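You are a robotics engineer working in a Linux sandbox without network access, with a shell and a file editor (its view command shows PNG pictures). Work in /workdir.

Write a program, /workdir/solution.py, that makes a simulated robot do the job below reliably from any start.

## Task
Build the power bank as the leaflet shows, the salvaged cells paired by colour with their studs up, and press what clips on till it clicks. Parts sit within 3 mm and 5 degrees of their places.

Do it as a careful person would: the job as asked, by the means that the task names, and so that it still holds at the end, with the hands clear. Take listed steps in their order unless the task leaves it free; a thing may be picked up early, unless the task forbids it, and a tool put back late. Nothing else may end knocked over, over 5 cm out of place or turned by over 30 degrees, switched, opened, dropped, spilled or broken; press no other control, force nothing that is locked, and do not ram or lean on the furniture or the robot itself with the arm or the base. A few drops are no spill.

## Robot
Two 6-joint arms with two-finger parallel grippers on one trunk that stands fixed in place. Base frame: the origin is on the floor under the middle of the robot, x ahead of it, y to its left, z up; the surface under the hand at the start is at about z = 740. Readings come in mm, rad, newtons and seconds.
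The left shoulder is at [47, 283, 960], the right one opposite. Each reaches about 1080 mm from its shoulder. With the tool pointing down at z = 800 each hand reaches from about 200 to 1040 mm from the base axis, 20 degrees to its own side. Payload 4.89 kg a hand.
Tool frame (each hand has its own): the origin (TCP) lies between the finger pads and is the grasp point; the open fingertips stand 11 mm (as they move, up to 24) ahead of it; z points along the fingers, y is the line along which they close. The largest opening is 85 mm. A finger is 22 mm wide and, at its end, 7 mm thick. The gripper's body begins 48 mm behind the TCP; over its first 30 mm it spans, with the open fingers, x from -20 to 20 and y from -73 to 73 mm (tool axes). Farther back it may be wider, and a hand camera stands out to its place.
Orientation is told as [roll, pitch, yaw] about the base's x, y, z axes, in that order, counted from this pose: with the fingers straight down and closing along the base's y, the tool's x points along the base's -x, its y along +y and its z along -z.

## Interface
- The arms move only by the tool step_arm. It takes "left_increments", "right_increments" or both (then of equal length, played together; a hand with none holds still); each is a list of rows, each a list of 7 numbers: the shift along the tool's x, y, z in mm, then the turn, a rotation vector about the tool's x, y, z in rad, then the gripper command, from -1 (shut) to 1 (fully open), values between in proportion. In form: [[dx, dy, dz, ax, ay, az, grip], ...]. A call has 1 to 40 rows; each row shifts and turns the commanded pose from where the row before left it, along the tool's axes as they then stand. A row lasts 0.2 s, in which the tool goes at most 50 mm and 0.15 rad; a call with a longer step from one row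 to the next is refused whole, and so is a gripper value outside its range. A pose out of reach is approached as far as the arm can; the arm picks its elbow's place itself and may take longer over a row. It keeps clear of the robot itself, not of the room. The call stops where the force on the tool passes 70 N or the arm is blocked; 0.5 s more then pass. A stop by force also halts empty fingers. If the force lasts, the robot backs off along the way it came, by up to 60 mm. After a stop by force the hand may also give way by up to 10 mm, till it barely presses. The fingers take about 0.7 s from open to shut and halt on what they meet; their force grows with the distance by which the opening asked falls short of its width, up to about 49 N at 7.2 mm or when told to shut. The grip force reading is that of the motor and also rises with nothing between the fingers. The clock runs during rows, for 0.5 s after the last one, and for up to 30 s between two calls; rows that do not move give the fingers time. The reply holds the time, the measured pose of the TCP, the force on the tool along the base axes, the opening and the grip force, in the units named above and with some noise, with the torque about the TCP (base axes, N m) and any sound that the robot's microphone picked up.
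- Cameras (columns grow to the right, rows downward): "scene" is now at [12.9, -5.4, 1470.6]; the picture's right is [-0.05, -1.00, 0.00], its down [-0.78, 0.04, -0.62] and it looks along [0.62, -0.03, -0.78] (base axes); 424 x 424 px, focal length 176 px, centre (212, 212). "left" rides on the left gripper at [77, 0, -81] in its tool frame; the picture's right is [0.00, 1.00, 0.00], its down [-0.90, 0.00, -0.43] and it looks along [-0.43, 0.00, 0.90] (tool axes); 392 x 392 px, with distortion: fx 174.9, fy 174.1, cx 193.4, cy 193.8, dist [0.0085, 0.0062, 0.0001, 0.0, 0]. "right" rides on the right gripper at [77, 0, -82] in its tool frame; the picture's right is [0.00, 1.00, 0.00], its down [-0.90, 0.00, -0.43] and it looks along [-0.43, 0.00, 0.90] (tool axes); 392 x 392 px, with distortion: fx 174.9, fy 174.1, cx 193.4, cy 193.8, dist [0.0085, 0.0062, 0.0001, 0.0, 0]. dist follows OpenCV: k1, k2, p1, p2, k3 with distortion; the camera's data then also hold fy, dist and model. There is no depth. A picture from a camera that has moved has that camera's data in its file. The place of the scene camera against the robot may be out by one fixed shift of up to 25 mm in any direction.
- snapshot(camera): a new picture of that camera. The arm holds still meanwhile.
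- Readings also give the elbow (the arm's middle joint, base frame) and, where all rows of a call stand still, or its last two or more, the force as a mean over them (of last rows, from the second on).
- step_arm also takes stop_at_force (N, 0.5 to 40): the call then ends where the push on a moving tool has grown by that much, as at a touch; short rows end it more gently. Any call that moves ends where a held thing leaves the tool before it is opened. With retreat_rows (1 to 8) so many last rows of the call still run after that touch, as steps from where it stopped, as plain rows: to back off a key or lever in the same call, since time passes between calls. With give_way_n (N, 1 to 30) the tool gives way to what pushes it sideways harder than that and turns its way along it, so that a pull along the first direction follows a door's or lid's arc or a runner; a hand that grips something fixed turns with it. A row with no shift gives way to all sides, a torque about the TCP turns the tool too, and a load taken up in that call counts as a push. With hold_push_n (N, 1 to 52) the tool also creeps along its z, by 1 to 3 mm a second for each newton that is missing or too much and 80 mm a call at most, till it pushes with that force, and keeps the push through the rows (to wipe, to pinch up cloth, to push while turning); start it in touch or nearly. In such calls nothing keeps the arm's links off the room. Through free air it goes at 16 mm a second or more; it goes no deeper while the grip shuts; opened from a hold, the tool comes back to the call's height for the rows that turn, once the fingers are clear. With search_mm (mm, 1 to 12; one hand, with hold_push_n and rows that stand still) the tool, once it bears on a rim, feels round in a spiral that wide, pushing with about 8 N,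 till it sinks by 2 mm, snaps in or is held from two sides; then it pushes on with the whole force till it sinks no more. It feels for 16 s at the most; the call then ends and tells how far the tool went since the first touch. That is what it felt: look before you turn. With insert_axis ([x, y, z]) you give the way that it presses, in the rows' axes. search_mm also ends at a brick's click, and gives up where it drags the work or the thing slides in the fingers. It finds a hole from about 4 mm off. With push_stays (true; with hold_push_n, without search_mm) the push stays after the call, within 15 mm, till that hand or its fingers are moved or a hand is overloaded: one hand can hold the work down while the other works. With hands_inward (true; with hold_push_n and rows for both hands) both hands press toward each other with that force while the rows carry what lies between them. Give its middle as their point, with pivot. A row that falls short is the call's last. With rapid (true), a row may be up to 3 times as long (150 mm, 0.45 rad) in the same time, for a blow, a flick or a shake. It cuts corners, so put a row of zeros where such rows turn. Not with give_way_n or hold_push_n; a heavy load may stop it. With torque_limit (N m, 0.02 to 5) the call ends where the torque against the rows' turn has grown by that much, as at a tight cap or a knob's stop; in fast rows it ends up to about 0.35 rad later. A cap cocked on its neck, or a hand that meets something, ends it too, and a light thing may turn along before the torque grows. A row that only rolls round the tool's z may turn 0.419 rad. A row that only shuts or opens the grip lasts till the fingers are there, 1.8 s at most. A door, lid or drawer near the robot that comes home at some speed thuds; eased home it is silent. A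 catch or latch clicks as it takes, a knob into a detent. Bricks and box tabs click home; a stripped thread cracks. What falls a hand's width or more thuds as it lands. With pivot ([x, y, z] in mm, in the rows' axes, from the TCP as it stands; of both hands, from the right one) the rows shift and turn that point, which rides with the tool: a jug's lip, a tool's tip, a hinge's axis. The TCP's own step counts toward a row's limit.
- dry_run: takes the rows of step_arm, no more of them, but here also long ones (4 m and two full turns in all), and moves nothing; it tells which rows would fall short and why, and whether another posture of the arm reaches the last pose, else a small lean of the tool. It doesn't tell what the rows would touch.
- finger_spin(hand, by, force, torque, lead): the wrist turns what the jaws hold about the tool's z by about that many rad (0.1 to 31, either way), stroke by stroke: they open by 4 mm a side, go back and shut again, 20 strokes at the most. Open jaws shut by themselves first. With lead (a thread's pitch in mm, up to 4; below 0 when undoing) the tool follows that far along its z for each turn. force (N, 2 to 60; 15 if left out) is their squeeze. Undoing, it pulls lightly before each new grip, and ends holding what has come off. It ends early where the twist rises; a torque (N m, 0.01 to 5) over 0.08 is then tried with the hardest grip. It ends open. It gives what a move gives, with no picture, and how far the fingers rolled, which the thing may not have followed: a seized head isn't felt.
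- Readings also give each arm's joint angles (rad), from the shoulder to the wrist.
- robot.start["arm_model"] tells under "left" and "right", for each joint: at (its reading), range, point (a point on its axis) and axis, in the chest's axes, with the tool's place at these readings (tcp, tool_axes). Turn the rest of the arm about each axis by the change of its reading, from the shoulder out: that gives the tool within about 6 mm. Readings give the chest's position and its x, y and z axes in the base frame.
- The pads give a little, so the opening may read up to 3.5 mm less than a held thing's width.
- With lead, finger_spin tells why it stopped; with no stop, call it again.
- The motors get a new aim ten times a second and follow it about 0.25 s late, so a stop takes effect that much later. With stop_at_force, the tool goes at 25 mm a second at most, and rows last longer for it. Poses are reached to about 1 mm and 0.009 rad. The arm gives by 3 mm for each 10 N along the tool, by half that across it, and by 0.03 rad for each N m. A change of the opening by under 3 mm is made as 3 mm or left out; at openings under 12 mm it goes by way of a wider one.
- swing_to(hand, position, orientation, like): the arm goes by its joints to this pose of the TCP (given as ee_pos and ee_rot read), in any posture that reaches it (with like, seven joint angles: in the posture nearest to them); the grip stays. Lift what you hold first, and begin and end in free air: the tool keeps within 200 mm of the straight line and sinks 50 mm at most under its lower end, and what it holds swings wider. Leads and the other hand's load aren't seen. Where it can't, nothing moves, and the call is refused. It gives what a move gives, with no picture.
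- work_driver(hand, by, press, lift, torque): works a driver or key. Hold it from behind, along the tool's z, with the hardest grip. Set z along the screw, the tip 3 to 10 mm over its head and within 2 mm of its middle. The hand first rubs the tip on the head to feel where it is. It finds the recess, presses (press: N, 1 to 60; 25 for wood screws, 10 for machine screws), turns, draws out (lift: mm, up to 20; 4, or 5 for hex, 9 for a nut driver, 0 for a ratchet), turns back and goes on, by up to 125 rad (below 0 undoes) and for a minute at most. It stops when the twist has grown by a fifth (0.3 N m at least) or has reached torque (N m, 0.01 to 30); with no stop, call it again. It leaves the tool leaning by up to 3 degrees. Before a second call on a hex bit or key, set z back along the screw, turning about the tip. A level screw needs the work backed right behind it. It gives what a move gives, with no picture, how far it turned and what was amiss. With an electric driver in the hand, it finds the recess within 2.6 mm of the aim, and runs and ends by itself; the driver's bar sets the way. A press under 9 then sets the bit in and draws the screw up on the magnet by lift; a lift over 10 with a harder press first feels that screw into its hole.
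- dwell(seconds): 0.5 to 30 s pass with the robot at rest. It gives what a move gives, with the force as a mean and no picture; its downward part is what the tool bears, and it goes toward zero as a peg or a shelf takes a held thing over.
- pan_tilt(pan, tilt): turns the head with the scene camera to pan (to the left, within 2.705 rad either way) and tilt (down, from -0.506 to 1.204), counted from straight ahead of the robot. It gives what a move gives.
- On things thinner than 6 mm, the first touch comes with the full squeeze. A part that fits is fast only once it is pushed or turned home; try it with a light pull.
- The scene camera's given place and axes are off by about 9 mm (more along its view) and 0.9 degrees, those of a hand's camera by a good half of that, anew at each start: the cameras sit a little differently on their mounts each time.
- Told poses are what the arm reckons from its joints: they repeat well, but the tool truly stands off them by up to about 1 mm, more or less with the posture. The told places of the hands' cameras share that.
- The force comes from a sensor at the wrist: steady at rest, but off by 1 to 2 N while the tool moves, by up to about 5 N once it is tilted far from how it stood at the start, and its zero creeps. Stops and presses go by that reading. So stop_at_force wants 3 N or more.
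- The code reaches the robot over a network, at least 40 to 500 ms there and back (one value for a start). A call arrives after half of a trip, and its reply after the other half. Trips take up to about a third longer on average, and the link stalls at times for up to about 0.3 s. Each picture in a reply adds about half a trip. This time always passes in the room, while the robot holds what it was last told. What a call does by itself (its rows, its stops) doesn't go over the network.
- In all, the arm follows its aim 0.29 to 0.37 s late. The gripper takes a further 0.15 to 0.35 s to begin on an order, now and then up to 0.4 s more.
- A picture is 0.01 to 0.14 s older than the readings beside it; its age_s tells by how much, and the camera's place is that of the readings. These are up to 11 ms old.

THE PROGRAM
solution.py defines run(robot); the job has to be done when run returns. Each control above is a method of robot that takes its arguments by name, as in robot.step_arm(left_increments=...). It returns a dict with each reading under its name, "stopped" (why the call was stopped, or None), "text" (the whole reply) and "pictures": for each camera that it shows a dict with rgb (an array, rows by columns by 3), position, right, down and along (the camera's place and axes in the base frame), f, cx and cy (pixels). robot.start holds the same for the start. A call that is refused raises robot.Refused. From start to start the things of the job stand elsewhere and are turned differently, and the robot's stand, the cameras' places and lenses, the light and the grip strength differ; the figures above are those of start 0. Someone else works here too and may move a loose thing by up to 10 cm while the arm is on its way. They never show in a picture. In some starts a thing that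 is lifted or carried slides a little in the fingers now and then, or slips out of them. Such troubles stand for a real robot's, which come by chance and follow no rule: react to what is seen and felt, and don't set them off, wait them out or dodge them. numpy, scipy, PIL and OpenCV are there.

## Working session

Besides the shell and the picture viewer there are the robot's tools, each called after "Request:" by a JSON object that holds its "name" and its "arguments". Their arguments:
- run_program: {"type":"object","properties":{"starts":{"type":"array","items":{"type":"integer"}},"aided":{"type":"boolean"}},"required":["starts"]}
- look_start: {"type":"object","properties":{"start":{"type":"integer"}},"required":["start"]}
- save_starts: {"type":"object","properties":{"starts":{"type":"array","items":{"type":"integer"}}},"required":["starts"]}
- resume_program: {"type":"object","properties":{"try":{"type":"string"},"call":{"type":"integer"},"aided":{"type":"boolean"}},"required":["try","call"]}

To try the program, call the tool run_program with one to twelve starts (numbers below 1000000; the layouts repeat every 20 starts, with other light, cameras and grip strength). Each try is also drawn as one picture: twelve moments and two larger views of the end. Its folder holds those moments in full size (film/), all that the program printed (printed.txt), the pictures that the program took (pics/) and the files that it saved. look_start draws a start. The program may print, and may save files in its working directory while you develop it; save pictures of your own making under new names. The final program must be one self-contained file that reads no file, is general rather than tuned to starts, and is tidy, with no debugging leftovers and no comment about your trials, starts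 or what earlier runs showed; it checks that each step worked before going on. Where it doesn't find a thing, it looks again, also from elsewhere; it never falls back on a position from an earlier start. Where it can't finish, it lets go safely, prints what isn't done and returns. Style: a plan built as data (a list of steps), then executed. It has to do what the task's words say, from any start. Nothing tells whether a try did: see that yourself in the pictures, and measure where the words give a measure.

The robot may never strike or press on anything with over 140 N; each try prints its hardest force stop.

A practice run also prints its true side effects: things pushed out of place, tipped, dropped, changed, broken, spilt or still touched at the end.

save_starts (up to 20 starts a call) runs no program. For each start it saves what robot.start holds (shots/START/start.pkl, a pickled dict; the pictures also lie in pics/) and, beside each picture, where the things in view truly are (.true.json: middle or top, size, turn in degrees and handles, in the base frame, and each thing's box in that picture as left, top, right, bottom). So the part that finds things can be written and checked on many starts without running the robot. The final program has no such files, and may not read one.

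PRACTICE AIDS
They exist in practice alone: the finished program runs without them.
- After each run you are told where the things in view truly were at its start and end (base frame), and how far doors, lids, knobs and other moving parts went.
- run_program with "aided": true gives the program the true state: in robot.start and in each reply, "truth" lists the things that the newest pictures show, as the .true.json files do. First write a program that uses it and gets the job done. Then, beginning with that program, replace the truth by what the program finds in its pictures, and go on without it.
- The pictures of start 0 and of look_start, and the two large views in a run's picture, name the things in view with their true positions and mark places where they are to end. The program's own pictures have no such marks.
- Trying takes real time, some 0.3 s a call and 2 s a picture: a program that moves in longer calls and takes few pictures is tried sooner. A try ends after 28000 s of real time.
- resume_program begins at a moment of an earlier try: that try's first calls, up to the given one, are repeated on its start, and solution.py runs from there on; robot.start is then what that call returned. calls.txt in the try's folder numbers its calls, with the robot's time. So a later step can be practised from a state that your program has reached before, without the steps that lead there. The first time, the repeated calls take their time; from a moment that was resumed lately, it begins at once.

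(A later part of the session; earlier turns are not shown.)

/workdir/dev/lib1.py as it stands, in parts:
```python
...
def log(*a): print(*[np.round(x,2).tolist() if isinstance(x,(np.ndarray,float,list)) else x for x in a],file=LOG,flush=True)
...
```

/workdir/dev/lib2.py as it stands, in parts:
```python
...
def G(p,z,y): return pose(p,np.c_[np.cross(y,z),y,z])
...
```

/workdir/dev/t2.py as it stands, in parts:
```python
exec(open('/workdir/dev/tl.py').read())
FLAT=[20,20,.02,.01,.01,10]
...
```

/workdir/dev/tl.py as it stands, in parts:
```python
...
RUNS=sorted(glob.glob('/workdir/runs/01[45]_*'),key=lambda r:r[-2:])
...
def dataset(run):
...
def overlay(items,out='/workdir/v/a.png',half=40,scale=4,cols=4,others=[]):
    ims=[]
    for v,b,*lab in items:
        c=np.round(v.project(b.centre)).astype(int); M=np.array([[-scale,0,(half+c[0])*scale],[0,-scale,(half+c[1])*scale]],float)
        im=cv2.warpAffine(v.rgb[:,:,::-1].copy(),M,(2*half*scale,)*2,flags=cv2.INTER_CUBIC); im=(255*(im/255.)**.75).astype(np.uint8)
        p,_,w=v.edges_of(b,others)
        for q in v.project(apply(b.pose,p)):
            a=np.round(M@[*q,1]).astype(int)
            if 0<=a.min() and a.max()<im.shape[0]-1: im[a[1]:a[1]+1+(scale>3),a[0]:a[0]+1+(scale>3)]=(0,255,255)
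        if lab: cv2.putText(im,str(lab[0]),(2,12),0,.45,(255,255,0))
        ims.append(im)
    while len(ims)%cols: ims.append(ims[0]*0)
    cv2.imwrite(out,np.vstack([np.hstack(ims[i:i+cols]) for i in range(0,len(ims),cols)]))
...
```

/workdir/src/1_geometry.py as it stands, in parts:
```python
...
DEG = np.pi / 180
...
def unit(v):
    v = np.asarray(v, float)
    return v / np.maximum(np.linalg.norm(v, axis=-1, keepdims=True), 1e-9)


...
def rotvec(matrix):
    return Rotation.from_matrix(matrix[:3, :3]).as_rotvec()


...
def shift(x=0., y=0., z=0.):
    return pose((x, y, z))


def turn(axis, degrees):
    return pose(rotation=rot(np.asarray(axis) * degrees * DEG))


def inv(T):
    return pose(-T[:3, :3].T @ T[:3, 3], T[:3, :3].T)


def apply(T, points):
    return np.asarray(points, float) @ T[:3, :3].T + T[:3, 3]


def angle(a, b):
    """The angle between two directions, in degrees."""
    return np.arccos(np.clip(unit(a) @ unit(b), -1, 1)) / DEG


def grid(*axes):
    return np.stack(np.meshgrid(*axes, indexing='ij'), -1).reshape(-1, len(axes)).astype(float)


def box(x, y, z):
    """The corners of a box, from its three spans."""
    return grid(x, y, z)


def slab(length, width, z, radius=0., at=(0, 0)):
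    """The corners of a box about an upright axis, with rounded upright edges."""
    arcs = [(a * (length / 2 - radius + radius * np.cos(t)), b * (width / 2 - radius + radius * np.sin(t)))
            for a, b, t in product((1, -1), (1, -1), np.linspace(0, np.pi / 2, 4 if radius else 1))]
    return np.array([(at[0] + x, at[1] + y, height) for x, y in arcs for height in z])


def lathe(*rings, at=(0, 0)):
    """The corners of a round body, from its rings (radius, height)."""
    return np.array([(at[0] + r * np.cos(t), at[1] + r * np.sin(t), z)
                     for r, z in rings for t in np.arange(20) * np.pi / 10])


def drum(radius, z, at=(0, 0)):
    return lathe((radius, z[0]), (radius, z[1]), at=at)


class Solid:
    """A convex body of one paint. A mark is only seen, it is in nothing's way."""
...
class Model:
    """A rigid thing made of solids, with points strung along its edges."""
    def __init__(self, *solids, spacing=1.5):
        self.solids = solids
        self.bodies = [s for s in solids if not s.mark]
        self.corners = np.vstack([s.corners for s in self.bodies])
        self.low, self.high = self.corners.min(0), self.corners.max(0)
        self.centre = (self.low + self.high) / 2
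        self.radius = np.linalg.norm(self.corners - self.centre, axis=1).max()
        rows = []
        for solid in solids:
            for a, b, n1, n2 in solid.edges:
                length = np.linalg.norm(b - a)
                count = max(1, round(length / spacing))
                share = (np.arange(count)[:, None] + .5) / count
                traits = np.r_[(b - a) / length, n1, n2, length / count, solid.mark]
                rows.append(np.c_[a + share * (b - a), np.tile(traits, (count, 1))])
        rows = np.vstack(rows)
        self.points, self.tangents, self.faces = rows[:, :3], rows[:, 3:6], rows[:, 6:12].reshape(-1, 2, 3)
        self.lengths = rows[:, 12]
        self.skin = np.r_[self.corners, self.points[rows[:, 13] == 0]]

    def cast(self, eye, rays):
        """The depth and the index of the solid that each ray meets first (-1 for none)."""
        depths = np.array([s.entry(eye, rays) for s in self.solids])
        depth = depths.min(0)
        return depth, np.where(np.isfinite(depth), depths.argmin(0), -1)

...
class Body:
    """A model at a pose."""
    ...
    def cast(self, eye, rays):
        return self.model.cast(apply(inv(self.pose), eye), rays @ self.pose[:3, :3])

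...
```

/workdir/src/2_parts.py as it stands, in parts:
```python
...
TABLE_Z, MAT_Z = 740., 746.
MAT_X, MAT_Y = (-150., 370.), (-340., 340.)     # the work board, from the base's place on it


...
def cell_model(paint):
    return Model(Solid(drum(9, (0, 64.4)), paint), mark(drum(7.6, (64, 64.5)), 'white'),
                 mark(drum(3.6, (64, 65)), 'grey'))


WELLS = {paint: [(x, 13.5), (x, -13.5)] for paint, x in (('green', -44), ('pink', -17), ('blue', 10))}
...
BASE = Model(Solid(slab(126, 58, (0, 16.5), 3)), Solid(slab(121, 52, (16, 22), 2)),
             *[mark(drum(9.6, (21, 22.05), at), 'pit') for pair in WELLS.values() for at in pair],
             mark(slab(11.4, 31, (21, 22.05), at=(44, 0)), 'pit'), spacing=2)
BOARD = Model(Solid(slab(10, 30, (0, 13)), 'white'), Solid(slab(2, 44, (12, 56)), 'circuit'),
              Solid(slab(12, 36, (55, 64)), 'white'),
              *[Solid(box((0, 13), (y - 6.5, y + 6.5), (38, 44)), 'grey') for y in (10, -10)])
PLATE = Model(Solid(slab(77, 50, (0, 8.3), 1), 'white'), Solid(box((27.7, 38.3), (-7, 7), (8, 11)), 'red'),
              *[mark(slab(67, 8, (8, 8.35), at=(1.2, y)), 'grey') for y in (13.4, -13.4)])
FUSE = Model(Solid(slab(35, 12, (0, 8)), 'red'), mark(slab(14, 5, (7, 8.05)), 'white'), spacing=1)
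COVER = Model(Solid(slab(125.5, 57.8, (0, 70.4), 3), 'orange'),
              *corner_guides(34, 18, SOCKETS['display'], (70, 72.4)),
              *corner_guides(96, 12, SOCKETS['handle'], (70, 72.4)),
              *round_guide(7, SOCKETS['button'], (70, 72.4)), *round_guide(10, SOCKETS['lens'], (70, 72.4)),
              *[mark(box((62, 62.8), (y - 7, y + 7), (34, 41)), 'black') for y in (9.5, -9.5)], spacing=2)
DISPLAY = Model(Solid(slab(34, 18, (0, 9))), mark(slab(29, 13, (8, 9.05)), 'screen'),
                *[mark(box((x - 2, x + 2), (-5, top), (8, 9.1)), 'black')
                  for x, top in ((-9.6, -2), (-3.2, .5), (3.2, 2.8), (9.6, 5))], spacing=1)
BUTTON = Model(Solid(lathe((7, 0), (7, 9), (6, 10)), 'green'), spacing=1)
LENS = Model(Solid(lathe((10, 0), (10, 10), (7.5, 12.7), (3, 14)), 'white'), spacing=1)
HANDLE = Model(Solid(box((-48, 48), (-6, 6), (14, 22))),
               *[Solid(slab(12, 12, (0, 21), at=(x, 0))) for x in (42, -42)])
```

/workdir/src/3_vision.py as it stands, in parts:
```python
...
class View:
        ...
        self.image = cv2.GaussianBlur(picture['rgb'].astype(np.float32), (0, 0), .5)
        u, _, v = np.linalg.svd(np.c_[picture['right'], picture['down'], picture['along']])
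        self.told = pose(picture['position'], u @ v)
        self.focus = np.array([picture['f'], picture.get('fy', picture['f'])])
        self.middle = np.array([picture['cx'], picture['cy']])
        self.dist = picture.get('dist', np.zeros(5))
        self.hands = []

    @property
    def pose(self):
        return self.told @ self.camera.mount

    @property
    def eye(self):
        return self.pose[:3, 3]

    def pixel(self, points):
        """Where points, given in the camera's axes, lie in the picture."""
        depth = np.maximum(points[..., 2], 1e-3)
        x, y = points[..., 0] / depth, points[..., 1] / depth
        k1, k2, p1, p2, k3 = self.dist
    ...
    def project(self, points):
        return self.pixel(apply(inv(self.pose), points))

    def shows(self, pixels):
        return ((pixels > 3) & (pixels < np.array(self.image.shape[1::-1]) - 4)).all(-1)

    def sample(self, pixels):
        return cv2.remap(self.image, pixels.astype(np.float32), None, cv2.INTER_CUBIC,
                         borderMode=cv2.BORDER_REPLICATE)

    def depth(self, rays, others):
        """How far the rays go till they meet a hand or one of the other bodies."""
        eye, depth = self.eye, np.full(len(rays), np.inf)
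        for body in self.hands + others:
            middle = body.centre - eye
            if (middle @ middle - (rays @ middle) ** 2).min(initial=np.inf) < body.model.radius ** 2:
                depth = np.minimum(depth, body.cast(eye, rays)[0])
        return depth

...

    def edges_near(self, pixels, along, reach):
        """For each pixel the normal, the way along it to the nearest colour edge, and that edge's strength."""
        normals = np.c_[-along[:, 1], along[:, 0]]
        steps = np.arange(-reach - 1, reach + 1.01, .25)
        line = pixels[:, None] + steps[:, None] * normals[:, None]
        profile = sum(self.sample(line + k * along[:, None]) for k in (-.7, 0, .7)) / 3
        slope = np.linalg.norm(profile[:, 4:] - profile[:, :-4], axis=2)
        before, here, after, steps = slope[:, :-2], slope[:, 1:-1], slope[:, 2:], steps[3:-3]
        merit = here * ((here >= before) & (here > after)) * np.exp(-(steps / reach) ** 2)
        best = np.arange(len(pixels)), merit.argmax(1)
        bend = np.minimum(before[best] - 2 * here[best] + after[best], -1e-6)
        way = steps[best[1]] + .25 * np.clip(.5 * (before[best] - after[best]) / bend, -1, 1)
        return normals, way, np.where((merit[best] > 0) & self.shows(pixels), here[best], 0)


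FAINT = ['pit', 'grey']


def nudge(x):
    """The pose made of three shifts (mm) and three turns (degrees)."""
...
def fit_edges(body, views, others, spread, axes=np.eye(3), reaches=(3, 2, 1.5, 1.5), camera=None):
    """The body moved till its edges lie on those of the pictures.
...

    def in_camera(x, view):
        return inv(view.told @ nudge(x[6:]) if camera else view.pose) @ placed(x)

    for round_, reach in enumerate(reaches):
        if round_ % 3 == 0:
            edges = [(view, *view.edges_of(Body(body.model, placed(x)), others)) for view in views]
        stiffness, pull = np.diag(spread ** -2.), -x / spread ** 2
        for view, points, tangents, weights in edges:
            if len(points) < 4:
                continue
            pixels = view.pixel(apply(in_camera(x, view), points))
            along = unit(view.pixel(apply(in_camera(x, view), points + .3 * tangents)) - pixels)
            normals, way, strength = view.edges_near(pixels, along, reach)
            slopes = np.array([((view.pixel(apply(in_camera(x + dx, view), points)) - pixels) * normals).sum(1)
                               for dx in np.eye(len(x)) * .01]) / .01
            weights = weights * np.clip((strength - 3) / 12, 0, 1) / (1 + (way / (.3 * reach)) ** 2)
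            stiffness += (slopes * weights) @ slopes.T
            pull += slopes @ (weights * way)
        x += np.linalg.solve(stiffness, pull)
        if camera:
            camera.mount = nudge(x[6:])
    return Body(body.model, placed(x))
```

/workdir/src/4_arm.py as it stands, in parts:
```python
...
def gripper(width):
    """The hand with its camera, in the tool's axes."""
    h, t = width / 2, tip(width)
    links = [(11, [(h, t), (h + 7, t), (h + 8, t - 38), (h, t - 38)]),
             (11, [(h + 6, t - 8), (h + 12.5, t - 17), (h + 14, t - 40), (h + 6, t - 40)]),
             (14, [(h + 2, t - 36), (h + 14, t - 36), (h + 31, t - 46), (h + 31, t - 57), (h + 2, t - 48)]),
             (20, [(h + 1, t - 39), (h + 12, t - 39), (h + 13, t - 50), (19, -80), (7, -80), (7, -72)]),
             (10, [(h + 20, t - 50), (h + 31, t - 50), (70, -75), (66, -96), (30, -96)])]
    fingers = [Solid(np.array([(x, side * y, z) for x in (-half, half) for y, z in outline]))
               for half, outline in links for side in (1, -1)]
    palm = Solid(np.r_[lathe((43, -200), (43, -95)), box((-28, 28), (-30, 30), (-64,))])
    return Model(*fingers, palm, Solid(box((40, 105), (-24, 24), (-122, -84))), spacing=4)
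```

```bash
cd /workdir && python - <<'E'
s=open('src/2_parts.py').read()
s=s.replace("Solid(lathe((7, 0), (7, 9), (6, 10)), 'green')","Solid(drum(7, (0, 10.3)), 'green')")
s=s.replace("""MAT_X, MAT_Y = (-150., 370.), (-340., 340.)     # the work board, from the base's place on it
""","""
# Ranges of brightness, of red against green and of blue against green: logarithms, the work board being 0.
PAINTS = {
    'mat': ((-.45, .2), (-.02, .04), (-.05, .03)),
    'table': ((-.3, .08), (-.09, -.05), (.11, .18)),
    'white': ((.15, .9), (-.08, -.02), (.07, .14)),
    'grey': ((-.6, .9), (-.1, -.03), (.08, .2)),
    'black': ((-3, -.55), (-.12, .02), (-.02, .19)),
    'pit': ((-3, .9), (-.12, .02), (.02, .19)),
    'screen': ((-.7, .2), (-.19, -.1), (-.03, .06)),
    'red': ((-1.4, .2), (.42, 1.1), (-.1, .12)),
    'pink': ((-.9, .15), (.18, .47), (.15, .33)),
    'orange': ((-1.5, .2), (.33, .62), (-.85, -.24)),
    'green': ((-1.3, 0), (-.9, -.25), (-.5, -.15)),
    'blue': ((-1.1, 0), (-.48, -.17), (.3, .62)),
    'circuit': ((-1.2, .3), (-.45, -.08), (.17, .55)),
}
SHADES = {'pit': 0, 'black': 1, 'grey': 2.5, 'white': 3}    # from dark to light; any other paint is 2
""")
s+='''

# What stands fixed about the base's first place, in the axes of the robot.
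MAT = Model(Solid(box((-150, 370), (-340, 340), (-6, 0)), 'mat'), spacing=20)
NESTS = [Model(Solid(drum(13, (0, 9), at), 'mat'), spacing=3)
         for at in ((30, 160), (30, 215), (-30, 160), (-30, 270), (-90, 160), (-90, 215))]
NESTS += [Model(Solid(slab(7, 20, (0, 7), at=(x, -150)), 'mat'), spacing=3) for x in (-106, -74)]
LEAFLET = Model(Solid(np.array([(x, y, z) for x, z in ((173, 0), (365, 265), (420, 0)) for y in (-212, 212)]),
                      'paper'), spacing=10)
OTHER_WORK = Model(Solid(box((-110, 400), (-800, -385), (-6, 130)), 'other'), spacing=20)
TABLE = Model(Solid(box((100, 1200), (-900, 900), (TABLE_Z - 30, TABLE_Z)), 'table'), spacing=500)


@dataclass(eq=False)
class Kind:
    """What is known about a sort of part."""
    name: str
    model: Model
    rests: list         # the part's axes that may point up while it lies about
    spins: int          # how many turns about its z leave it the same

    @property
    def paint(self):
        return max(self.model.bodies, key=lambda s: s.radius).paint


ROUND = 12
BASE_KIND = Kind('base', BASE, [Z], 1)
KINDS = {kind.name: kind for kind in [
    Kind('cover', COVER, [Y, -Y, Z, -Z, X, -X], 1),
    Kind('plate', PLATE, [Z, -Z], 1),
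    *[Kind(paint + ' cell', cell_model(paint), [Z, X, -Z], ROUND) for paint in WELLS],
    Kind('board', BOARD, [X, -X, Z], 1),
    Kind('handle', HANDLE, [Y, Z, -Z], 2),
    Kind('display', DISPLAY, [Z, -Z, Y, -Y], 1),
    Kind('fuse', FUSE, [Z, -Z, Y], 2),
    Kind('button', BUTTON, [Z, X], ROUND),
    Kind('lens', LENS, [Z, X], ROUND),
]}
'''
open('src/2_parts.py','w').write(s)
s=open('src/3_vision.py').read()
a=s.index("    def depth(self, rays, others):"); b=s.index("    def edges_near(")
s=s[:a]+'''    def tones(self, pixels):
        """The colours at these pixels in the terms of PAINTS."""
        logs = np.log(np.maximum(self.sample(pixels) / self.camera.white, 0) + .08) - np.log(1.08)
        return np.stack([logs.mean(-1), logs[..., 0] - logs[..., 1], logs[..., 2] - logs[..., 1]], -1)

    def hidden(self, rays, reach, others, paints=()):
        """The rays on which a hand or another body comes within reach, or shows one of these paints."""
        eye, hidden = self.eye, np.zeros(len(rays), bool)
        for body in self.hands + others:
            middle = body.centre - eye
            if (middle @ middle - (rays @ middle) ** 2).min(initial=np.inf) < body.model.radius ** 2:
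                depth, index = body.cast(eye, rays)
                hidden |= (depth < reach) | np.isin(body.model.paints, paints)[index]
        return hidden

    def edges_of(self, body, others):
        """The model's edge points that should show, with tangents, lengths and the paints on either side."""
        model, eye = body.model, apply(inv(body.pose), self.eye)
        facing = (model.faces * (eye - model.points)[:, None]).sum(2) > 0
        sharp = model.faces.prod(1).sum(1) < .5
        keep = np.flatnonzero((facing.sum(1) == 1) | (facing.all(1) & sharp))
        points, tangents = model.points[keep], model.tangents[keep]
        rays, reach = unit(points - eye), np.linalg.norm(points - eye, axis=1)
        aside = unit(np.cross(rays, tangents))
        sides = np.stack([model.paints[model.cast(eye, unit(points + k * aside - eye))[1]] for k in (.3, -.3)], 1)
        seen = (sides[:, 0] != sides[:, 1]) & (model.cast(eye, rays)[0] > reach - .3)
        for k in (1.5, -1.5):
            seen &= ~self.hidden(unit(points + k * aside - eye) @ body.pose[:3, :3].T, reach - 1, others)
        return points[seen], tangents[seen], model.lengths[keep][seen], sides[seen]

    def pattern(self, body, others):
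        """How well the light and dark markings of the body show where they should, as a length of edge."""
        points, tangents, lengths, sides = self.edges_of(body, others)
        if not len(points):
            return 0.
        shades = np.vectorize(lambda paint: SHADES.get(paint, 2))(sides)
        rise = np.sign(shades[:, 0] - shades[:, 1]) * (sides != '').all(1)
        pixels = self.project(apply(body.pose, points))
        along = unit(self.project(apply(body.pose, points + .3 * tangents)) - pixels)
        across = np.c_[-along[:, 1], along[:, 0]]
        light = self.tones(np.stack([pixels + across, pixels - across]))[..., 0]
        shown = np.clip(rise * (light[0] - light[1]) / .15, -1, 1) - .3
        return (shown * lengths * np.abs(rise) * self.shows(pixels)).sum()

'''+s[b:]
s=s.replace("FAINT = ['pit', 'grey']\n\n\n","")
s=s.replace("""        for view, points, tangents, weights in edges:""","""        for view, points, tangents, lengths, sides in edges:""")
s=s.replace("""            weights = weights * np.clip((strength - 3) / 12, 0, 1) / (1 + (way / (.3 * reach)) ** 2)
""","""            faint = np.isin(sides, ('pit', 'grey')).any(1) & (sides != '').all(1)
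            weights = lengths * np.where(faint, .25, 1) * np.clip((strength - 3) / 12, 0, 1)
            weights /= 1 + (way / (.3 * reach)) ** 2
""")
s+='''

def misfit(tones, paint):
    """How far colours lie outside the range of a paint."""
    low, high = np.array(PAINTS[paint]).T
    return ((np.maximum(np.maximum(low - tones, tones - high), 0) / [.1, .03, .03]) ** 2).sum(-1)


def votes(tones, paint, off_mat):
    """From -1 to 1: do the colours show this paint, rather than the ground or something else?"""
    ground = np.minimum(misfit(tones, 'mat'), np.where(off_mat, misfit(tones, 'table'), 6))
    own = misfit(tones, paint)
    if paint == 'white':
        own = np.minimum(own, misfit(tones, 'grey') + 2)
    return np.tanh((np.minimum(ground, 6) - own - .3) / 2)


class Patch:
    """What one view shows about a point, on an even grid of rays."""

    def __init__(self, view, model, centre, search, cell, ground, others):
        self.eye, self.cell, self.centre = view.eye, cell, centre
        self.ahead = unit(centre - self.eye)
        across = unit(np.cross(self.ahead, view.pose[:3, 1]))
        self.axes = np.array([across, np.cross(self.ahead, across)])
        count = int((1.15 * model.radius + 1.5 * search) / cell) + 4
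        self.size, steps = 2 * count + 1, np.arange(-count, count + 1) * cell
        points = centre + grid(steps, steps) @ self.axes
        self.rays, pixels = unit(points - self.eye), view.project(points)
        tones = view.tones(pixels.reshape(self.size, self.size, 2)).reshape(-1, 3)
        self.seen = view.shows(pixels) & ~view.hidden(self.rays, np.linalg.norm(centre - self.eye), others,
                                                      model.paints[:-1])
        rim = self.seen & (np.linalg.norm(points - centre, axis=1) > model.radius + 3) & (abs(tones[:, 0]) < .5)
        if rim.sum() > 20:
            tones[:, 0] -= np.median(tones[rim, 0])
        off_mat = ground.beyond(self.eye + self.rays * ((MAT_Z - self.eye[2]) / self.rays[:, 2:])) > -4
        known = {paint: votes(tones, paint, off_mat) * self.seen for paint in set(model.paints[:-1])}
        self.votes = np.array([known[paint] for paint in model.paints[:-1]])
        self.spill = np.maximum(known[model.paint], 0)

    def score(self, body, shifts):
        """For each shift of the body: the area (mm2) that speaks for it, and the area of it that is in view."""
        index = body.cast(self.eye, self.rays)[1]
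        inside = (index >= 0).astype(np.uint8).reshape(self.size, self.size)
        near, far = (cv2.dilate(inside, np.ones((k, k), np.uint8)) for k in (3, 7))
        cells, ring = np.flatnonzero(inside), np.flatnonzero(far - near)
        start = body.centre - self.eye
        drift = ((start + shifts) / ((start + shifts) @ self.ahead)[:, None] - start / (start @ self.ahead))
        steps = np.round(drift @ self.axes.T * np.linalg.norm(self.centre - self.eye) / self.cell).astype(int)
        steps = steps[:, :1] * self.size + steps[:, 1:]
        at, around = (cells + steps) % len(index), (ring + steps) % len(index)
        merit = self.votes[index[cells], at].sum(1) - self.spill[around].sum(1)
        return np.array([merit, self.seen[at].sum(1)]) * self.cell ** 2


class Ground:
    """The table with the work board on it."""

    def __init__(self, origin=None):
        self.origin = origin

    def beyond(self, points):
        """How far points lie outside the work board's outline; below zero within it."""
        if self.origin is None:
            return np.zeros(np.shape(points)[:-1])
        local = (points - self.origin)[..., :2]
        return np.maximum(MAT.low[:2] - local, local - MAT.high[:2]).max(-1)

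    def height(self, points):
        return np.where(self.beyond(points) <= 0, MAT_Z, TABLE_Z)

    def lay(self, model, rotation, spot):
        """The model lying level with its middle over the spot."""
        body = Body(model, pose(spot, rotation[:3, :3]) @ shift(*-model.centre))
        return Body(model, shift(z=self.height(spot) - body.bottom) @ body.pose)

    def rests(self, body):
        """The ways in which a level body can lie where it is: flat, or leaning on the work board's edge."""
        centre, model = body.centre, body.model
        ways = [shift(z=MAT_Z - body.bottom) @ body.pose] if self.beyond(centre) < 3 else []
        if self.beyond(apply(body.pose, model.corners)).max() > 0:
            outward = unit([self.beyond(centre + d) - self.beyond(centre - d) for d in (X, Y, Z)])
            for lean in range(45):
                T = pose(centre) @ turn(np.cross(Z, outward), lean) @ pose(-centre) @ body.pose
                skin = apply(T, model.skin)
                lift = TABLE_Z - skin[:, 2].min()
                if (skin[:, 2] + lift > self.height(skin) - .4).all():
                    ways.append(shift(z=lift) @ T)
                    break
        return [Body(model, T) for T in ways] or [body]


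def standing_on(up):
    """The turn that brings this axis of a part to point up."""
    return turn(np.cross(up, Z), 90) if up[2] == 0 else turn(X, 90 - 90 * up[2])


LEVEL = (10, 10, .4, .02, .02, 10)
LEANING = (10, 10, 1, 2, 2, 10)


def rate(kind, body, views, ground, others):
    """The area that speaks for the body, per view, and the share of it that does."""
    cell = max(.9, kind.model.radius / 30)
    merit, area = sum(Patch(view, kind.model, body.centre, 0, cell, ground, others).score(body, np.zeros((1, 3)))
                      for view in views)[:, 0]
    return merit / len(views), merit / (area + 30)


def guesses(kind, views, spot, search, ground, others, rests=None):
    """Rough poses of a part near the spot, with their merits and shares, the best first."""
    cell = max(1.3, kind.model.radius / 13)
    steps = np.arange(-(search // cell), search // cell + 1) * cell
    shifts, found, patches = grid(steps, steps, [0]), [], {}
    for up in rests or kind.rests:
        period = 360 / kind.spins if up[2] else 360
        for yaw in np.arange(0, period, 15 if period > 30 else period):
            body = ground.lay(kind.model, turn(Z, yaw) @ standing_on(up), spot)
            level = round(body.centre[2] / 10)
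            if level not in patches:
                patches[level] = [Patch(v, kind.model, body.centre, search, cell, ground, others) for v in views]
            merit, area = sum(patch.score(body, shifts) for patch in patches[level])
            k = merit.argmax()
            found.append((merit[k], merit[k] / (area[k] + 30), Body(kind.model, pose(shifts[k]) @ body.pose)))
    return sorted(found, key=lambda guess: -guess[0])


def apart(kind, a, b):
    """The distance and the angle between two poses of a part, its symmetry left aside."""
    relative = inv(a.pose) @ b.pose
    if kind.spins == ROUND:
        turned = angle(relative[:3, 2], Z)
    else:
        turned = min(np.linalg.norm(rotvec(relative @ turn(Z, 360 * k / kind.spins))) / DEG
                     for k in range(kind.spins))
    return np.linalg.norm(a.centre - b.centre), turned


def recognise(kind, views, spot, ground, others, search=12):
    """The fitted poses of a part near the spot that fit about as well as the best, the best first."""
    rough, fitted = guesses(kind, views, spot, search, ground, others), []
    tried = []
    for merit, _, guess in rough:
        if merit < rough[0][0] - .2 * abs(rough[0][0]) or len(tried) == 8:
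            break
        if any(apart(kind, guess, other)[1] < 50 for other in tried):
            continue
        tried.append(guess)
        guess = fit_edges(guess, views, others, (10, 10, 3, .02, .02, 10), reaches=(6, 4, 3))
        for body in ground.rests(guess):
            leans = min(abs(body.pose[2, :3])) > .01 or max(abs(body.pose[2, :3])) < .9995
            body = fit_edges(body, views, others, LEANING if leans else LEVEL)
            merit, share = rate(kind, body, views, ground, others)
            marks = np.mean([view.pattern(body, others) for view in views])
            fitted.append((merit, marks, share, body))
    return sorted(fitted, key=lambda f: -(f[0] + 2 * f[1]))


def likely_spots(kind, views, area, ground, others, count=4):
    """The spots within the area (spans of x and y) where the views show most of the part's paint."""
    xs, ys = (np.arange(low, high, 3.) for low, high in area)
    spots, found = grid(xs, ys, [0]), []
    size = np.sort(kind.model.high - kind.model.low)
    for height in {round(np.abs(up) @ (kind.model.high - kind.model.low) / 20) * 10 + 2 for up in kind.rests}:
        spots[:, 2] = ground.height(spots) + height
        total, number = 0, 0
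        for view in views:
            pixels, reach = view.project(spots), np.linalg.norm(spots - view.eye, axis=1)
            seen = view.shows(pixels)
            seen[seen] = ~view.hidden(unit(spots[seen] - view.eye), reach[seen], others, [kind.model.paint])
            tones = view.tones(pixels.reshape(len(xs), len(ys), 2)).reshape(-1, 3)
            total += seen * votes(tones, kind.model.paint, ground.beyond(spots) > -4)
            number += seen
        shown = ((total - .3) / (number + .3)).reshape(len(xs), len(ys))
        shown = cv2.GaussianBlur(shown, (0, 0), size[1] / 10) - cv2.GaussianBlur(shown, (0, 0), size[2] / 5)
        peaks = np.flatnonzero((shown == cv2.dilate(shown, np.ones((9, 9)))) & (shown > .08))
        found += [(shown.flat[k], spots[k].copy()) for k in peaks]
    best = []
    for _, spot in sorted(found, key=lambda f: -f[0]):
        if len(best) < count and all(np.linalg.norm((spot - other)[:2]) > 12 for other in best):
            best.append(spot)
    return best
'''
open('src/3_vision.py','w').write(s)
s=open('src/1_geometry.py').read()
s=s.replace("""        self.corners = np.vstack([s.corners for s in self.bodies])
""","""        self.paints = np.array([s.paint for s in solids] + [''])
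        self.paint = max(self.bodies, key=lambda s: s.radius).paint
        self.corners = np.vstack([s.corners for s in self.bodies])
""")
open('src/1_geometry.py','w').write(s)
s=open('src/2_parts.py').read()
s=s.replace("""
    @property
    def paint(self):
        return max(self.model.bodies, key=lambda s: s.radius).paint
""","")
open('src/2_parts.py','w').write(s)
s=open('src/4_arm.py').read()
s=s.replace("for y, z in outline]))","for y, z in outline]), 'hand')").replace("(-64,))])","(-64,))], 'hand')").replace("(-122, -84))), spacing","(-122, -84)), 'hand'), spacing")
open('src/4_arm.py','w').write(s)
s=open('dev/tl.py').read()
s=s.replace("p,_,w=v.edges_of(b,others)","p=v.edges_of(b,others)[0]")
s=s[:s.index("MODELS=")]+'''
def kind_of(name):
    if 'bank base' in name: return BASE_KIND
    if 'work board' in name: return None
    if 'round cell' in name: return KINDS.get(name.split()[0]+' cell')
    return next((k for n,k in KINDS.items() if name.endswith(n) or n in('fuse',) and n in name),None)
def true_body(t):
    k=kind_of(t['name'])
    if not k: return None
    m=k.model; R=turn(Z,t['yaw'])
    if k.name in('cover','handle'): R=R@turn(X,90)
    if k.name=='board': R=R@turn(Y,-90)
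    if 'cell' in k.name and t['tilt']>45: R=turn(Z,t['yaw']-90)@turn(Y,90)
    b=Body(m,pose(t['centre'])@R@shift(*-m.centre)); b.kind=k; b.t=t
    b.flat=t['tilt'] in(0,89,90) and t['foot_top_z'][0]>=740
    if b.flat: b.pose=shift(z=(746 if t['foot_top_z'][0]>743 else 740)-b.bottom)@b.pose
    return b
'''
open('dev/tl.py','w').write(s)
E
cat > dev/t1.py <<'E'
exec(open('/workdir/dev/tl.py').read())
BARE=Model(*BASE.bodies,spacing=2)
for run in RUNS:
    V,cams,truth=dataset(run); b=[t for t in truth if 'bank base' in t['name']][0]['centre']
    for side in cams:
        cams[side].mount=np.eye(4); vs=[v for v in V if v.tag=='base' and v.side==side]
        B=fit_edges(Body(BARE,shift(b[0]+4,b[1]-3,746)@turn(Z,-88)),vs,[],(20,20,.4,.01,.01,10),reaches=(14,12,10,8,6,4,3,2),camera=cams[side])
        B=fit_edges(Body(BASE,B.pose),vs,[],(20,20,.1,.01,.01,10),reaches=(2,2,1.5,1.5),camera=cams[side])
        P=grid(np.arange(-130,160,10),np.arange(-200,200,10),[0])+B.pose[:3,3]; C=[]
        for v in vs:
            px=v.project(P); ok=v.shows(px)&~v.hidden(unit(P-v.eye),np.inf,[B]); C.append(v.sample(px[None])[0][ok])
        cams[side].white=np.median(np.vstack(C),0); cams[side].origin=B.pose[:3,3]
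        print(run[-2:],side,B.pose[:3,3],cams[side].white,[round(np.mean([v.pattern(Body(BASE,B.pose@turn(Z,a)),[]) for v in vs])) for a in(0,180)])
    pickle.dump({k:c.__dict__ for k,c in cams.items()},open(run+'/cams.pkl','wb'))
E
cat > dev/t4.py <<'E'
exec(open('/workdir/dev/tl.py').read())
items=[]
for run in RUNS:
    V,cams,truth=dataset(run); bodies=[b for b in map(true_body,truth) if b]; G=Ground(cams['left'].origin)
    fixed=[Body(m,pose(G.origin)) for m in NESTS+[LEAFLET]]
    for b in bodies:
        if b.kind is BASE_KIND or sys.argv[1:] and not any(k in b.kind.name for k in sys.argv[1:]): continue
        vs=[v for v in V if v.tag=='close %s %d %d'%(b.t['name'],*b.t['centre'][:2])]; t0=time.time()
        F=recognise(b.kind,vs,b.centre+[4,-3,0],G,[o for o in bodies if o is not b]+fixed); f=F[0]
        d,a=apart(b.kind,b,f[3]); alt=[g for g in F if apart(b.kind,g[3],f[3])[1]>10][:2]
        if 'cell' not in b.kind.name or d>2 or a>3 or f[2]<.7: print(run[-2:],b.kind.name.ljust(10),'err %.1f %3.0f'%(d,a),'tilt',b.t['tilt'],round(angle(f[3].pose[:3,2],Z)),'| %.0f %.0f %.2f'%f[:3],' '.join('| %.0f %.0f %.2f (%d)'%(*g[:3],apart(b.kind,g[3],f[3])[1]) for g in alt),' %.1fs'%(time.time()-t0))
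        if not b.flat: items+=[(v,f[3],run[-2:]) for v in vs]
if items: overlay(items,half=36,scale=3,cols=6)
E
python dev/t1.py; python dev/t4.py | sort -k2,2 -s
```

```text
21 left [597.88   0.63 746.6 ] [142.01 123.98  97.96] [186, -25]
21 right [598.96   0.08 745.92] [134.01 118.52  95.56] [193, -31]
22 left [597.97 -99.31 746.78] [156.05 145.01 114.37] [186, -34]
22 right [598.21 -98.85 746.78] [133.04 123.71  97.61] [173, -28]
23 left [650.32 -49.22 746.51] [195.99 178.68 150.02] [185, -48]
23 right [650.35 -49.87 746.71] [173.64 158.69 134.94] [191, -31]
27 left [649.67 100.47 746.32] [166.99 149.42 127.18] [182, -28]
27 right [649.56  99.98 746.34] [169.37 151.1  129.76] [192, -18]
30 left [697.28 100.14 746.37] [172.98 155.12 126.28] [171, -34]
30 right [698.35 100.41 746.2 ] [152.89 135.9  109.01] [198, -8]
33 left [599.61  -0.48 746.12] [128.39 118.01  98.59] [171, -25]
33 right [599.66   0.01 745.55] [138.62 126.31 110.19] [188, -61]
36 left [598.76 -50.89 746.82] [169.07 156.44 127.54] [197, -41]
36 right [598.96 -50.46 746.  ] [163.92 151.33 125.2 ] [186, -38]
38 left [647.76   0.14 746.63] [157.   152.06 132.18] [189, -39]
38 right [648.65   0.51 746.64] [168.38 159.36 137.03] [198, -24]
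23 blue cell  err 1.7   0 tilt 0 0 | 618 41 0.68   0.1s
30 blue cell  err 1.2   0 tilt 0 0 | 593 47 0.68   0.1s
36 blue cell  err 1.0   0 tilt 0 0 | 571 48 0.67   0.1s
21 board      err 0.6   0 tilt 89 90 | 1932 31 0.81 | 1795 12 0.72 (179) | 1774 8 0.71 (179)  0.3s
22 board      err 0.4   0 tilt 89 90 | 1999 21 0.84 | 1974 23 0.80 (179) | 1761 -1 0.71 (179)  0.3s
23 board      err 2.4   1 tilt 89 90 | 1644 36 0.70 | 1542 11 0.62 (179) | 1372 6 0.56 (179)  0.3s
27 board      err 1.8 180 tilt 95 95 | 1811 9 0.75 | 1591 15 0.64 (179) | 1575 19 0.59 (166)  0.5s
30 board      err 1.7   0 tilt 89 90 | 1820 26 0.77 | 1589 4 0.63 (179) | 1517 22 0.64 (178)  0.3s
33 board      err 2.9 171 tilt 88 89 | 1513 8 0.57 | 1438 5 0.55 (177)  0.2s
36 board      err 1.3   0 tilt 89 90 | 1821 32 0.76 | 1672 6 0.66 (179) | 1628 16 0.65 (179)  0.3s
38 board      err 0.9   0 tilt 89 90 | 1768 31 0.75 | 1685 9 0.68 (179) | 1436 -4 0.59 (179)  0.3s
21 button     err 1.1   0 tilt 0 0 | 167 0 0.77 | 166 0 0.80 (89) | 166 0 0.80 (90)  0.2s
22 button     err 1.9  90 tilt 0 90 | 149 0 0.73 | 149 0 0.73 (179) | 147 0 0.71 (98)  0.2s
23 button     err 1.9  90 tilt 0 90 | 142 0 0.69 | 142 0 0.69 (179) | 139 0 0.63 (89)  0.2s
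27 button     err 1.6  90 tilt 0 90 | 150 0 0.74 | 150 0 0.74 (179) | 149 0 0.73 (57)  0.2s
30 button     err 2.4  90 tilt 0 90 | 146 0 0.71 | 145 0 0.67 (90) | 145 0 0.71 (179)  0.2s
33 button     err 1.6  90 tilt 0 90 | 143 0 0.70 | 143 0 0.70 (179) | 140 0 0.69 (62)  0.3s
36 button     err 2.0  90 tilt 0 90 | 149 0 0.72 | 149 0 0.72 (179) | 147 0 0.72 (72)  0.2s
38 button     err 1.8  90 tilt 0 90 | 101 0 0.49 | 101 0 0.49 (179) | 97 0 0.47 (87)  0.2s
21 cover      err 1.7 180 tilt 90 90 | 10846 0 0.90 | 10852 -13 0.91 (179) | 10163 27 0.85 (179)  1.0s
22 cover      err 2.2   1 tilt 90 90 | 10828 -6 0.91 | 10637 -49 0.90 (179) | 10627 -45 0.89 (179)  0.9s
23 cover      err 1.3   0 tilt 90 90 | 11097 16 0.93 | 11120 0 0.93 (179) | 10601 -14 0.88 (179)  0.8s
27 cover      err 1.9 180 tilt 90 90 | 10823 16 0.90 | 10836 0 0.90 (179) | 10514 78 0.87 (179)  0.9s
30 cover      err 2.6   1 tilt 90 90 | 10817 -11 0.90 | 10849 -55 0.91 (179) | 10595 -45 0.89 (179)  0.9s
33 cover      err 1.1   1 tilt 90 90 | 10556 53 0.90 | 10326 21 0.88 (179) | 10286 9 0.88 (179)  1.0s
36 cover      err 0.8 180 tilt 90 90 | 11290 -5 0.93 | 11028 -33 0.91 (179) | 10700 -50 0.88 (179)  0.9s
38 cover      err 1.6 180 tilt 90 90 | 11340 10 0.94 | 11302 14 0.94 (179) | 11034 -55 0.92 (179)  0.8s
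21 display    err 0.4   0 tilt 0 0 | 482 85 0.72 | 441 31 0.66 (179)  0.4s
22 display    err 1.3   0 tilt 0 0 | 533 86 0.75 | 449 29 0.63 (179)  0.3s
23 display    err 1.5   0 tilt 0 0 | 539 111 0.79 | 452 48 0.67 (179)  0.3s
27 display    err 0.9   0 tilt 0 0 | 536 113 0.80 | 458 48 0.68 (179)  0.3s
30 display    err 0.7   1 tilt 0 0 | 555 114 0.81 | 467 50 0.68 (179)  0.4s
33 display    err 0.9   0 tilt 0 0 | 491 116 0.70 | 460 53 0.65 (179)  0.4s
36 display    err 0.6   0 tilt 0 0 | 572 108 0.81 | 487 53 0.69 (179)  0.4s
38 display    err 0.5   1 tilt 0 0 | 482 105 0.71 | 407 46 0.60 (179)  0.3s
21 fuse       err 1.7  25 tilt 25 25 | 268 27 0.57 | 220 0 0.47 (179) | 117 -23 0.29 (76)  0.3s
22 fuse       err 1.4  16 tilt 17 16 | 261 27 0.54 | 220 0 0.46 (179) | 128 -9 0.33 (87)  0.2s
23 fuse       err 1.6   1 tilt 0 0 | 311 27 0.61 | 268 0 0.53 (179)  0.2s
27 fuse       err 0.9   0 tilt 0 0 | 295 27 0.60 | 233 0 0.47 (179)  0.2s
30 fuse       err 2.1  21 tilt 32 21 | 251 27 0.55 | 241 0 0.47 (159) | 217 0 0.49 (110)  0.3s
33 fuse       err 1.1   0 tilt 0 0 | 236 27 0.47   0.2s
36 fuse       err 1.1   0 tilt 0 0 | 314 27 0.62 | 269 0 0.53 (179) | 250 0 0.56 (90)  0.2s
38 fuse       err 1.1   0 tilt 0 0 | 300 27 0.58 | 252 0 0.49 (179)  0.2s
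22 green cell err 1.0   0 tilt 0 0 | 559 46 0.62   0.1s
23 green cell err 1.8   0 tilt 0 0 | 585 44 0.65   0.1s
27 green cell err 1.1   0 tilt 0 0 | 604 45 0.68   0.1s
27 green cell err 0.9   0 tilt 0 0 | 554 48 0.62   0.1s
30 green cell err 1.5   0 tilt 0 0 | 551 44 0.63   0.1s
30 green cell err 1.8   0 tilt 0 0 | 610 48 0.70   0.1s
33 green cell err 1.3   0 tilt 0 0 | 499 46 0.56   0.1s
33 green cell err 0.9   0 tilt 0 0 | 606 49 0.67   0.1s
36 green cell err 0.9   0 tilt 0 0 | 600 46 0.65   0.1s
21 handle     err 0.5   0 tilt 90 90 | 1294 0 0.83   0.1s
22 handle     err 1.3   0 tilt 90 90 | 1173 0 0.75   0.1s
23 handle     err 1.4   0 tilt 90 90 | 1284 0 0.82   0.1s
27 handle     err 1.0   0 tilt 90 90 | 1272 0 0.84   0.1s
30 handle     err 0.7   0 tilt 90 90 | 1270 0 0.86   0.1s
33 handle     err 0.7   1 tilt 90 90 | 1347 0 0.87   0.1s
36 handle     err 1.1   0 tilt 90 90 | 1238 0 0.80   0.1s
38 handle     err 0.5   0 tilt 90 90 | 1268 0 0.82   0.1s
21 lens       err 1.5  90 tilt 23 90 | 236 0 0.69 | 230 0 0.68 (153) | 219 0 0.64 (104)  0.2s
22 lens       err 3.0  90 tilt 0 90 | 257 0 0.75 | 238 0 0.70 (87) | 235 0 0.69 (88)  0.2s
23 lens       err 4.1  90 tilt 0 90 | 186 0 0.54 | 184 0 0.54 (170) | 181 0 0.53 (94)  0.2s
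27 lens       err 3.4  90 tilt 0 90 | 241 0 0.71 | 238 0 0.70 (178) | 226 0 0.66 (86)  0.2s
30 lens       err 3.0  90 tilt 0 90 | 212 0 0.63 | 207 0 0.55 (89) | 206 0 0.61 (177)  0.2s
33 lens       err 0.7   0 tilt 0 0 | 304 0 0.81 | 249 0 0.73 (89) | 244 0 0.72 (89)  0.2s
36 lens       err 2.1  90 tilt 35 90 | 209 0 0.62 | 208 0 0.61 (176) | 189 0 0.50 (89)  0.3s
38 lens       err 3.6  90 tilt 0 90 | 262 0 0.77 | 257 0 0.75 (175) | 238 0 0.63 (89)  0.3s
27 pink cell  err 1.3   0 tilt 0 0 | 621 41 0.70   0.1s
33 pink cell  err 1.2   0 tilt 0 0 | 615 44 0.68   0.1s
21 plate      err 0.9   0 tilt 0 0 | 3057 180 0.84 | 2851 0 0.76 (179) | 2846 0 0.76 (179)  0.4s
22 plate      err 1.8   0 tilt 0 0 | 2799 183 0.77 | 2585 0 0.69 (179) | 2537 5 0.68 (179)  0.3s
23 plate      err 1.4   6 tilt 7 6 | 1536 207 0.43 | 1025 -41 0.29 (174)  0.2s
27 plate      err 1.0   0 tilt 0 0 | 2990 170 0.82 | 2812 0 0.75 (179) | 2805 -2 0.75 (179)  0.3s
30 plate      err 1.9   0 tilt 0 0 | 3060 182 0.83 | 2903 0 0.77 (179) | 2888 1 0.77 (179)  0.4s
33 plate      err 1.8   0 tilt 0 0 | 3128 177 0.86 | 2893 0 0.78 (179) | 2893 -4 0.78 (179)  0.3s
36 plate      err 1.4   0 tilt 0 0 | 2784 191 0.77 | 2608 0 0.71 (179) | 2601 -5 0.71 (179)  0.3s
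38 plate      err 0.6   0 tilt 0 0 | 2627 183 0.72 | 2405 5 0.64 (179) | 2410 0 0.65 (179)  0.2s
```

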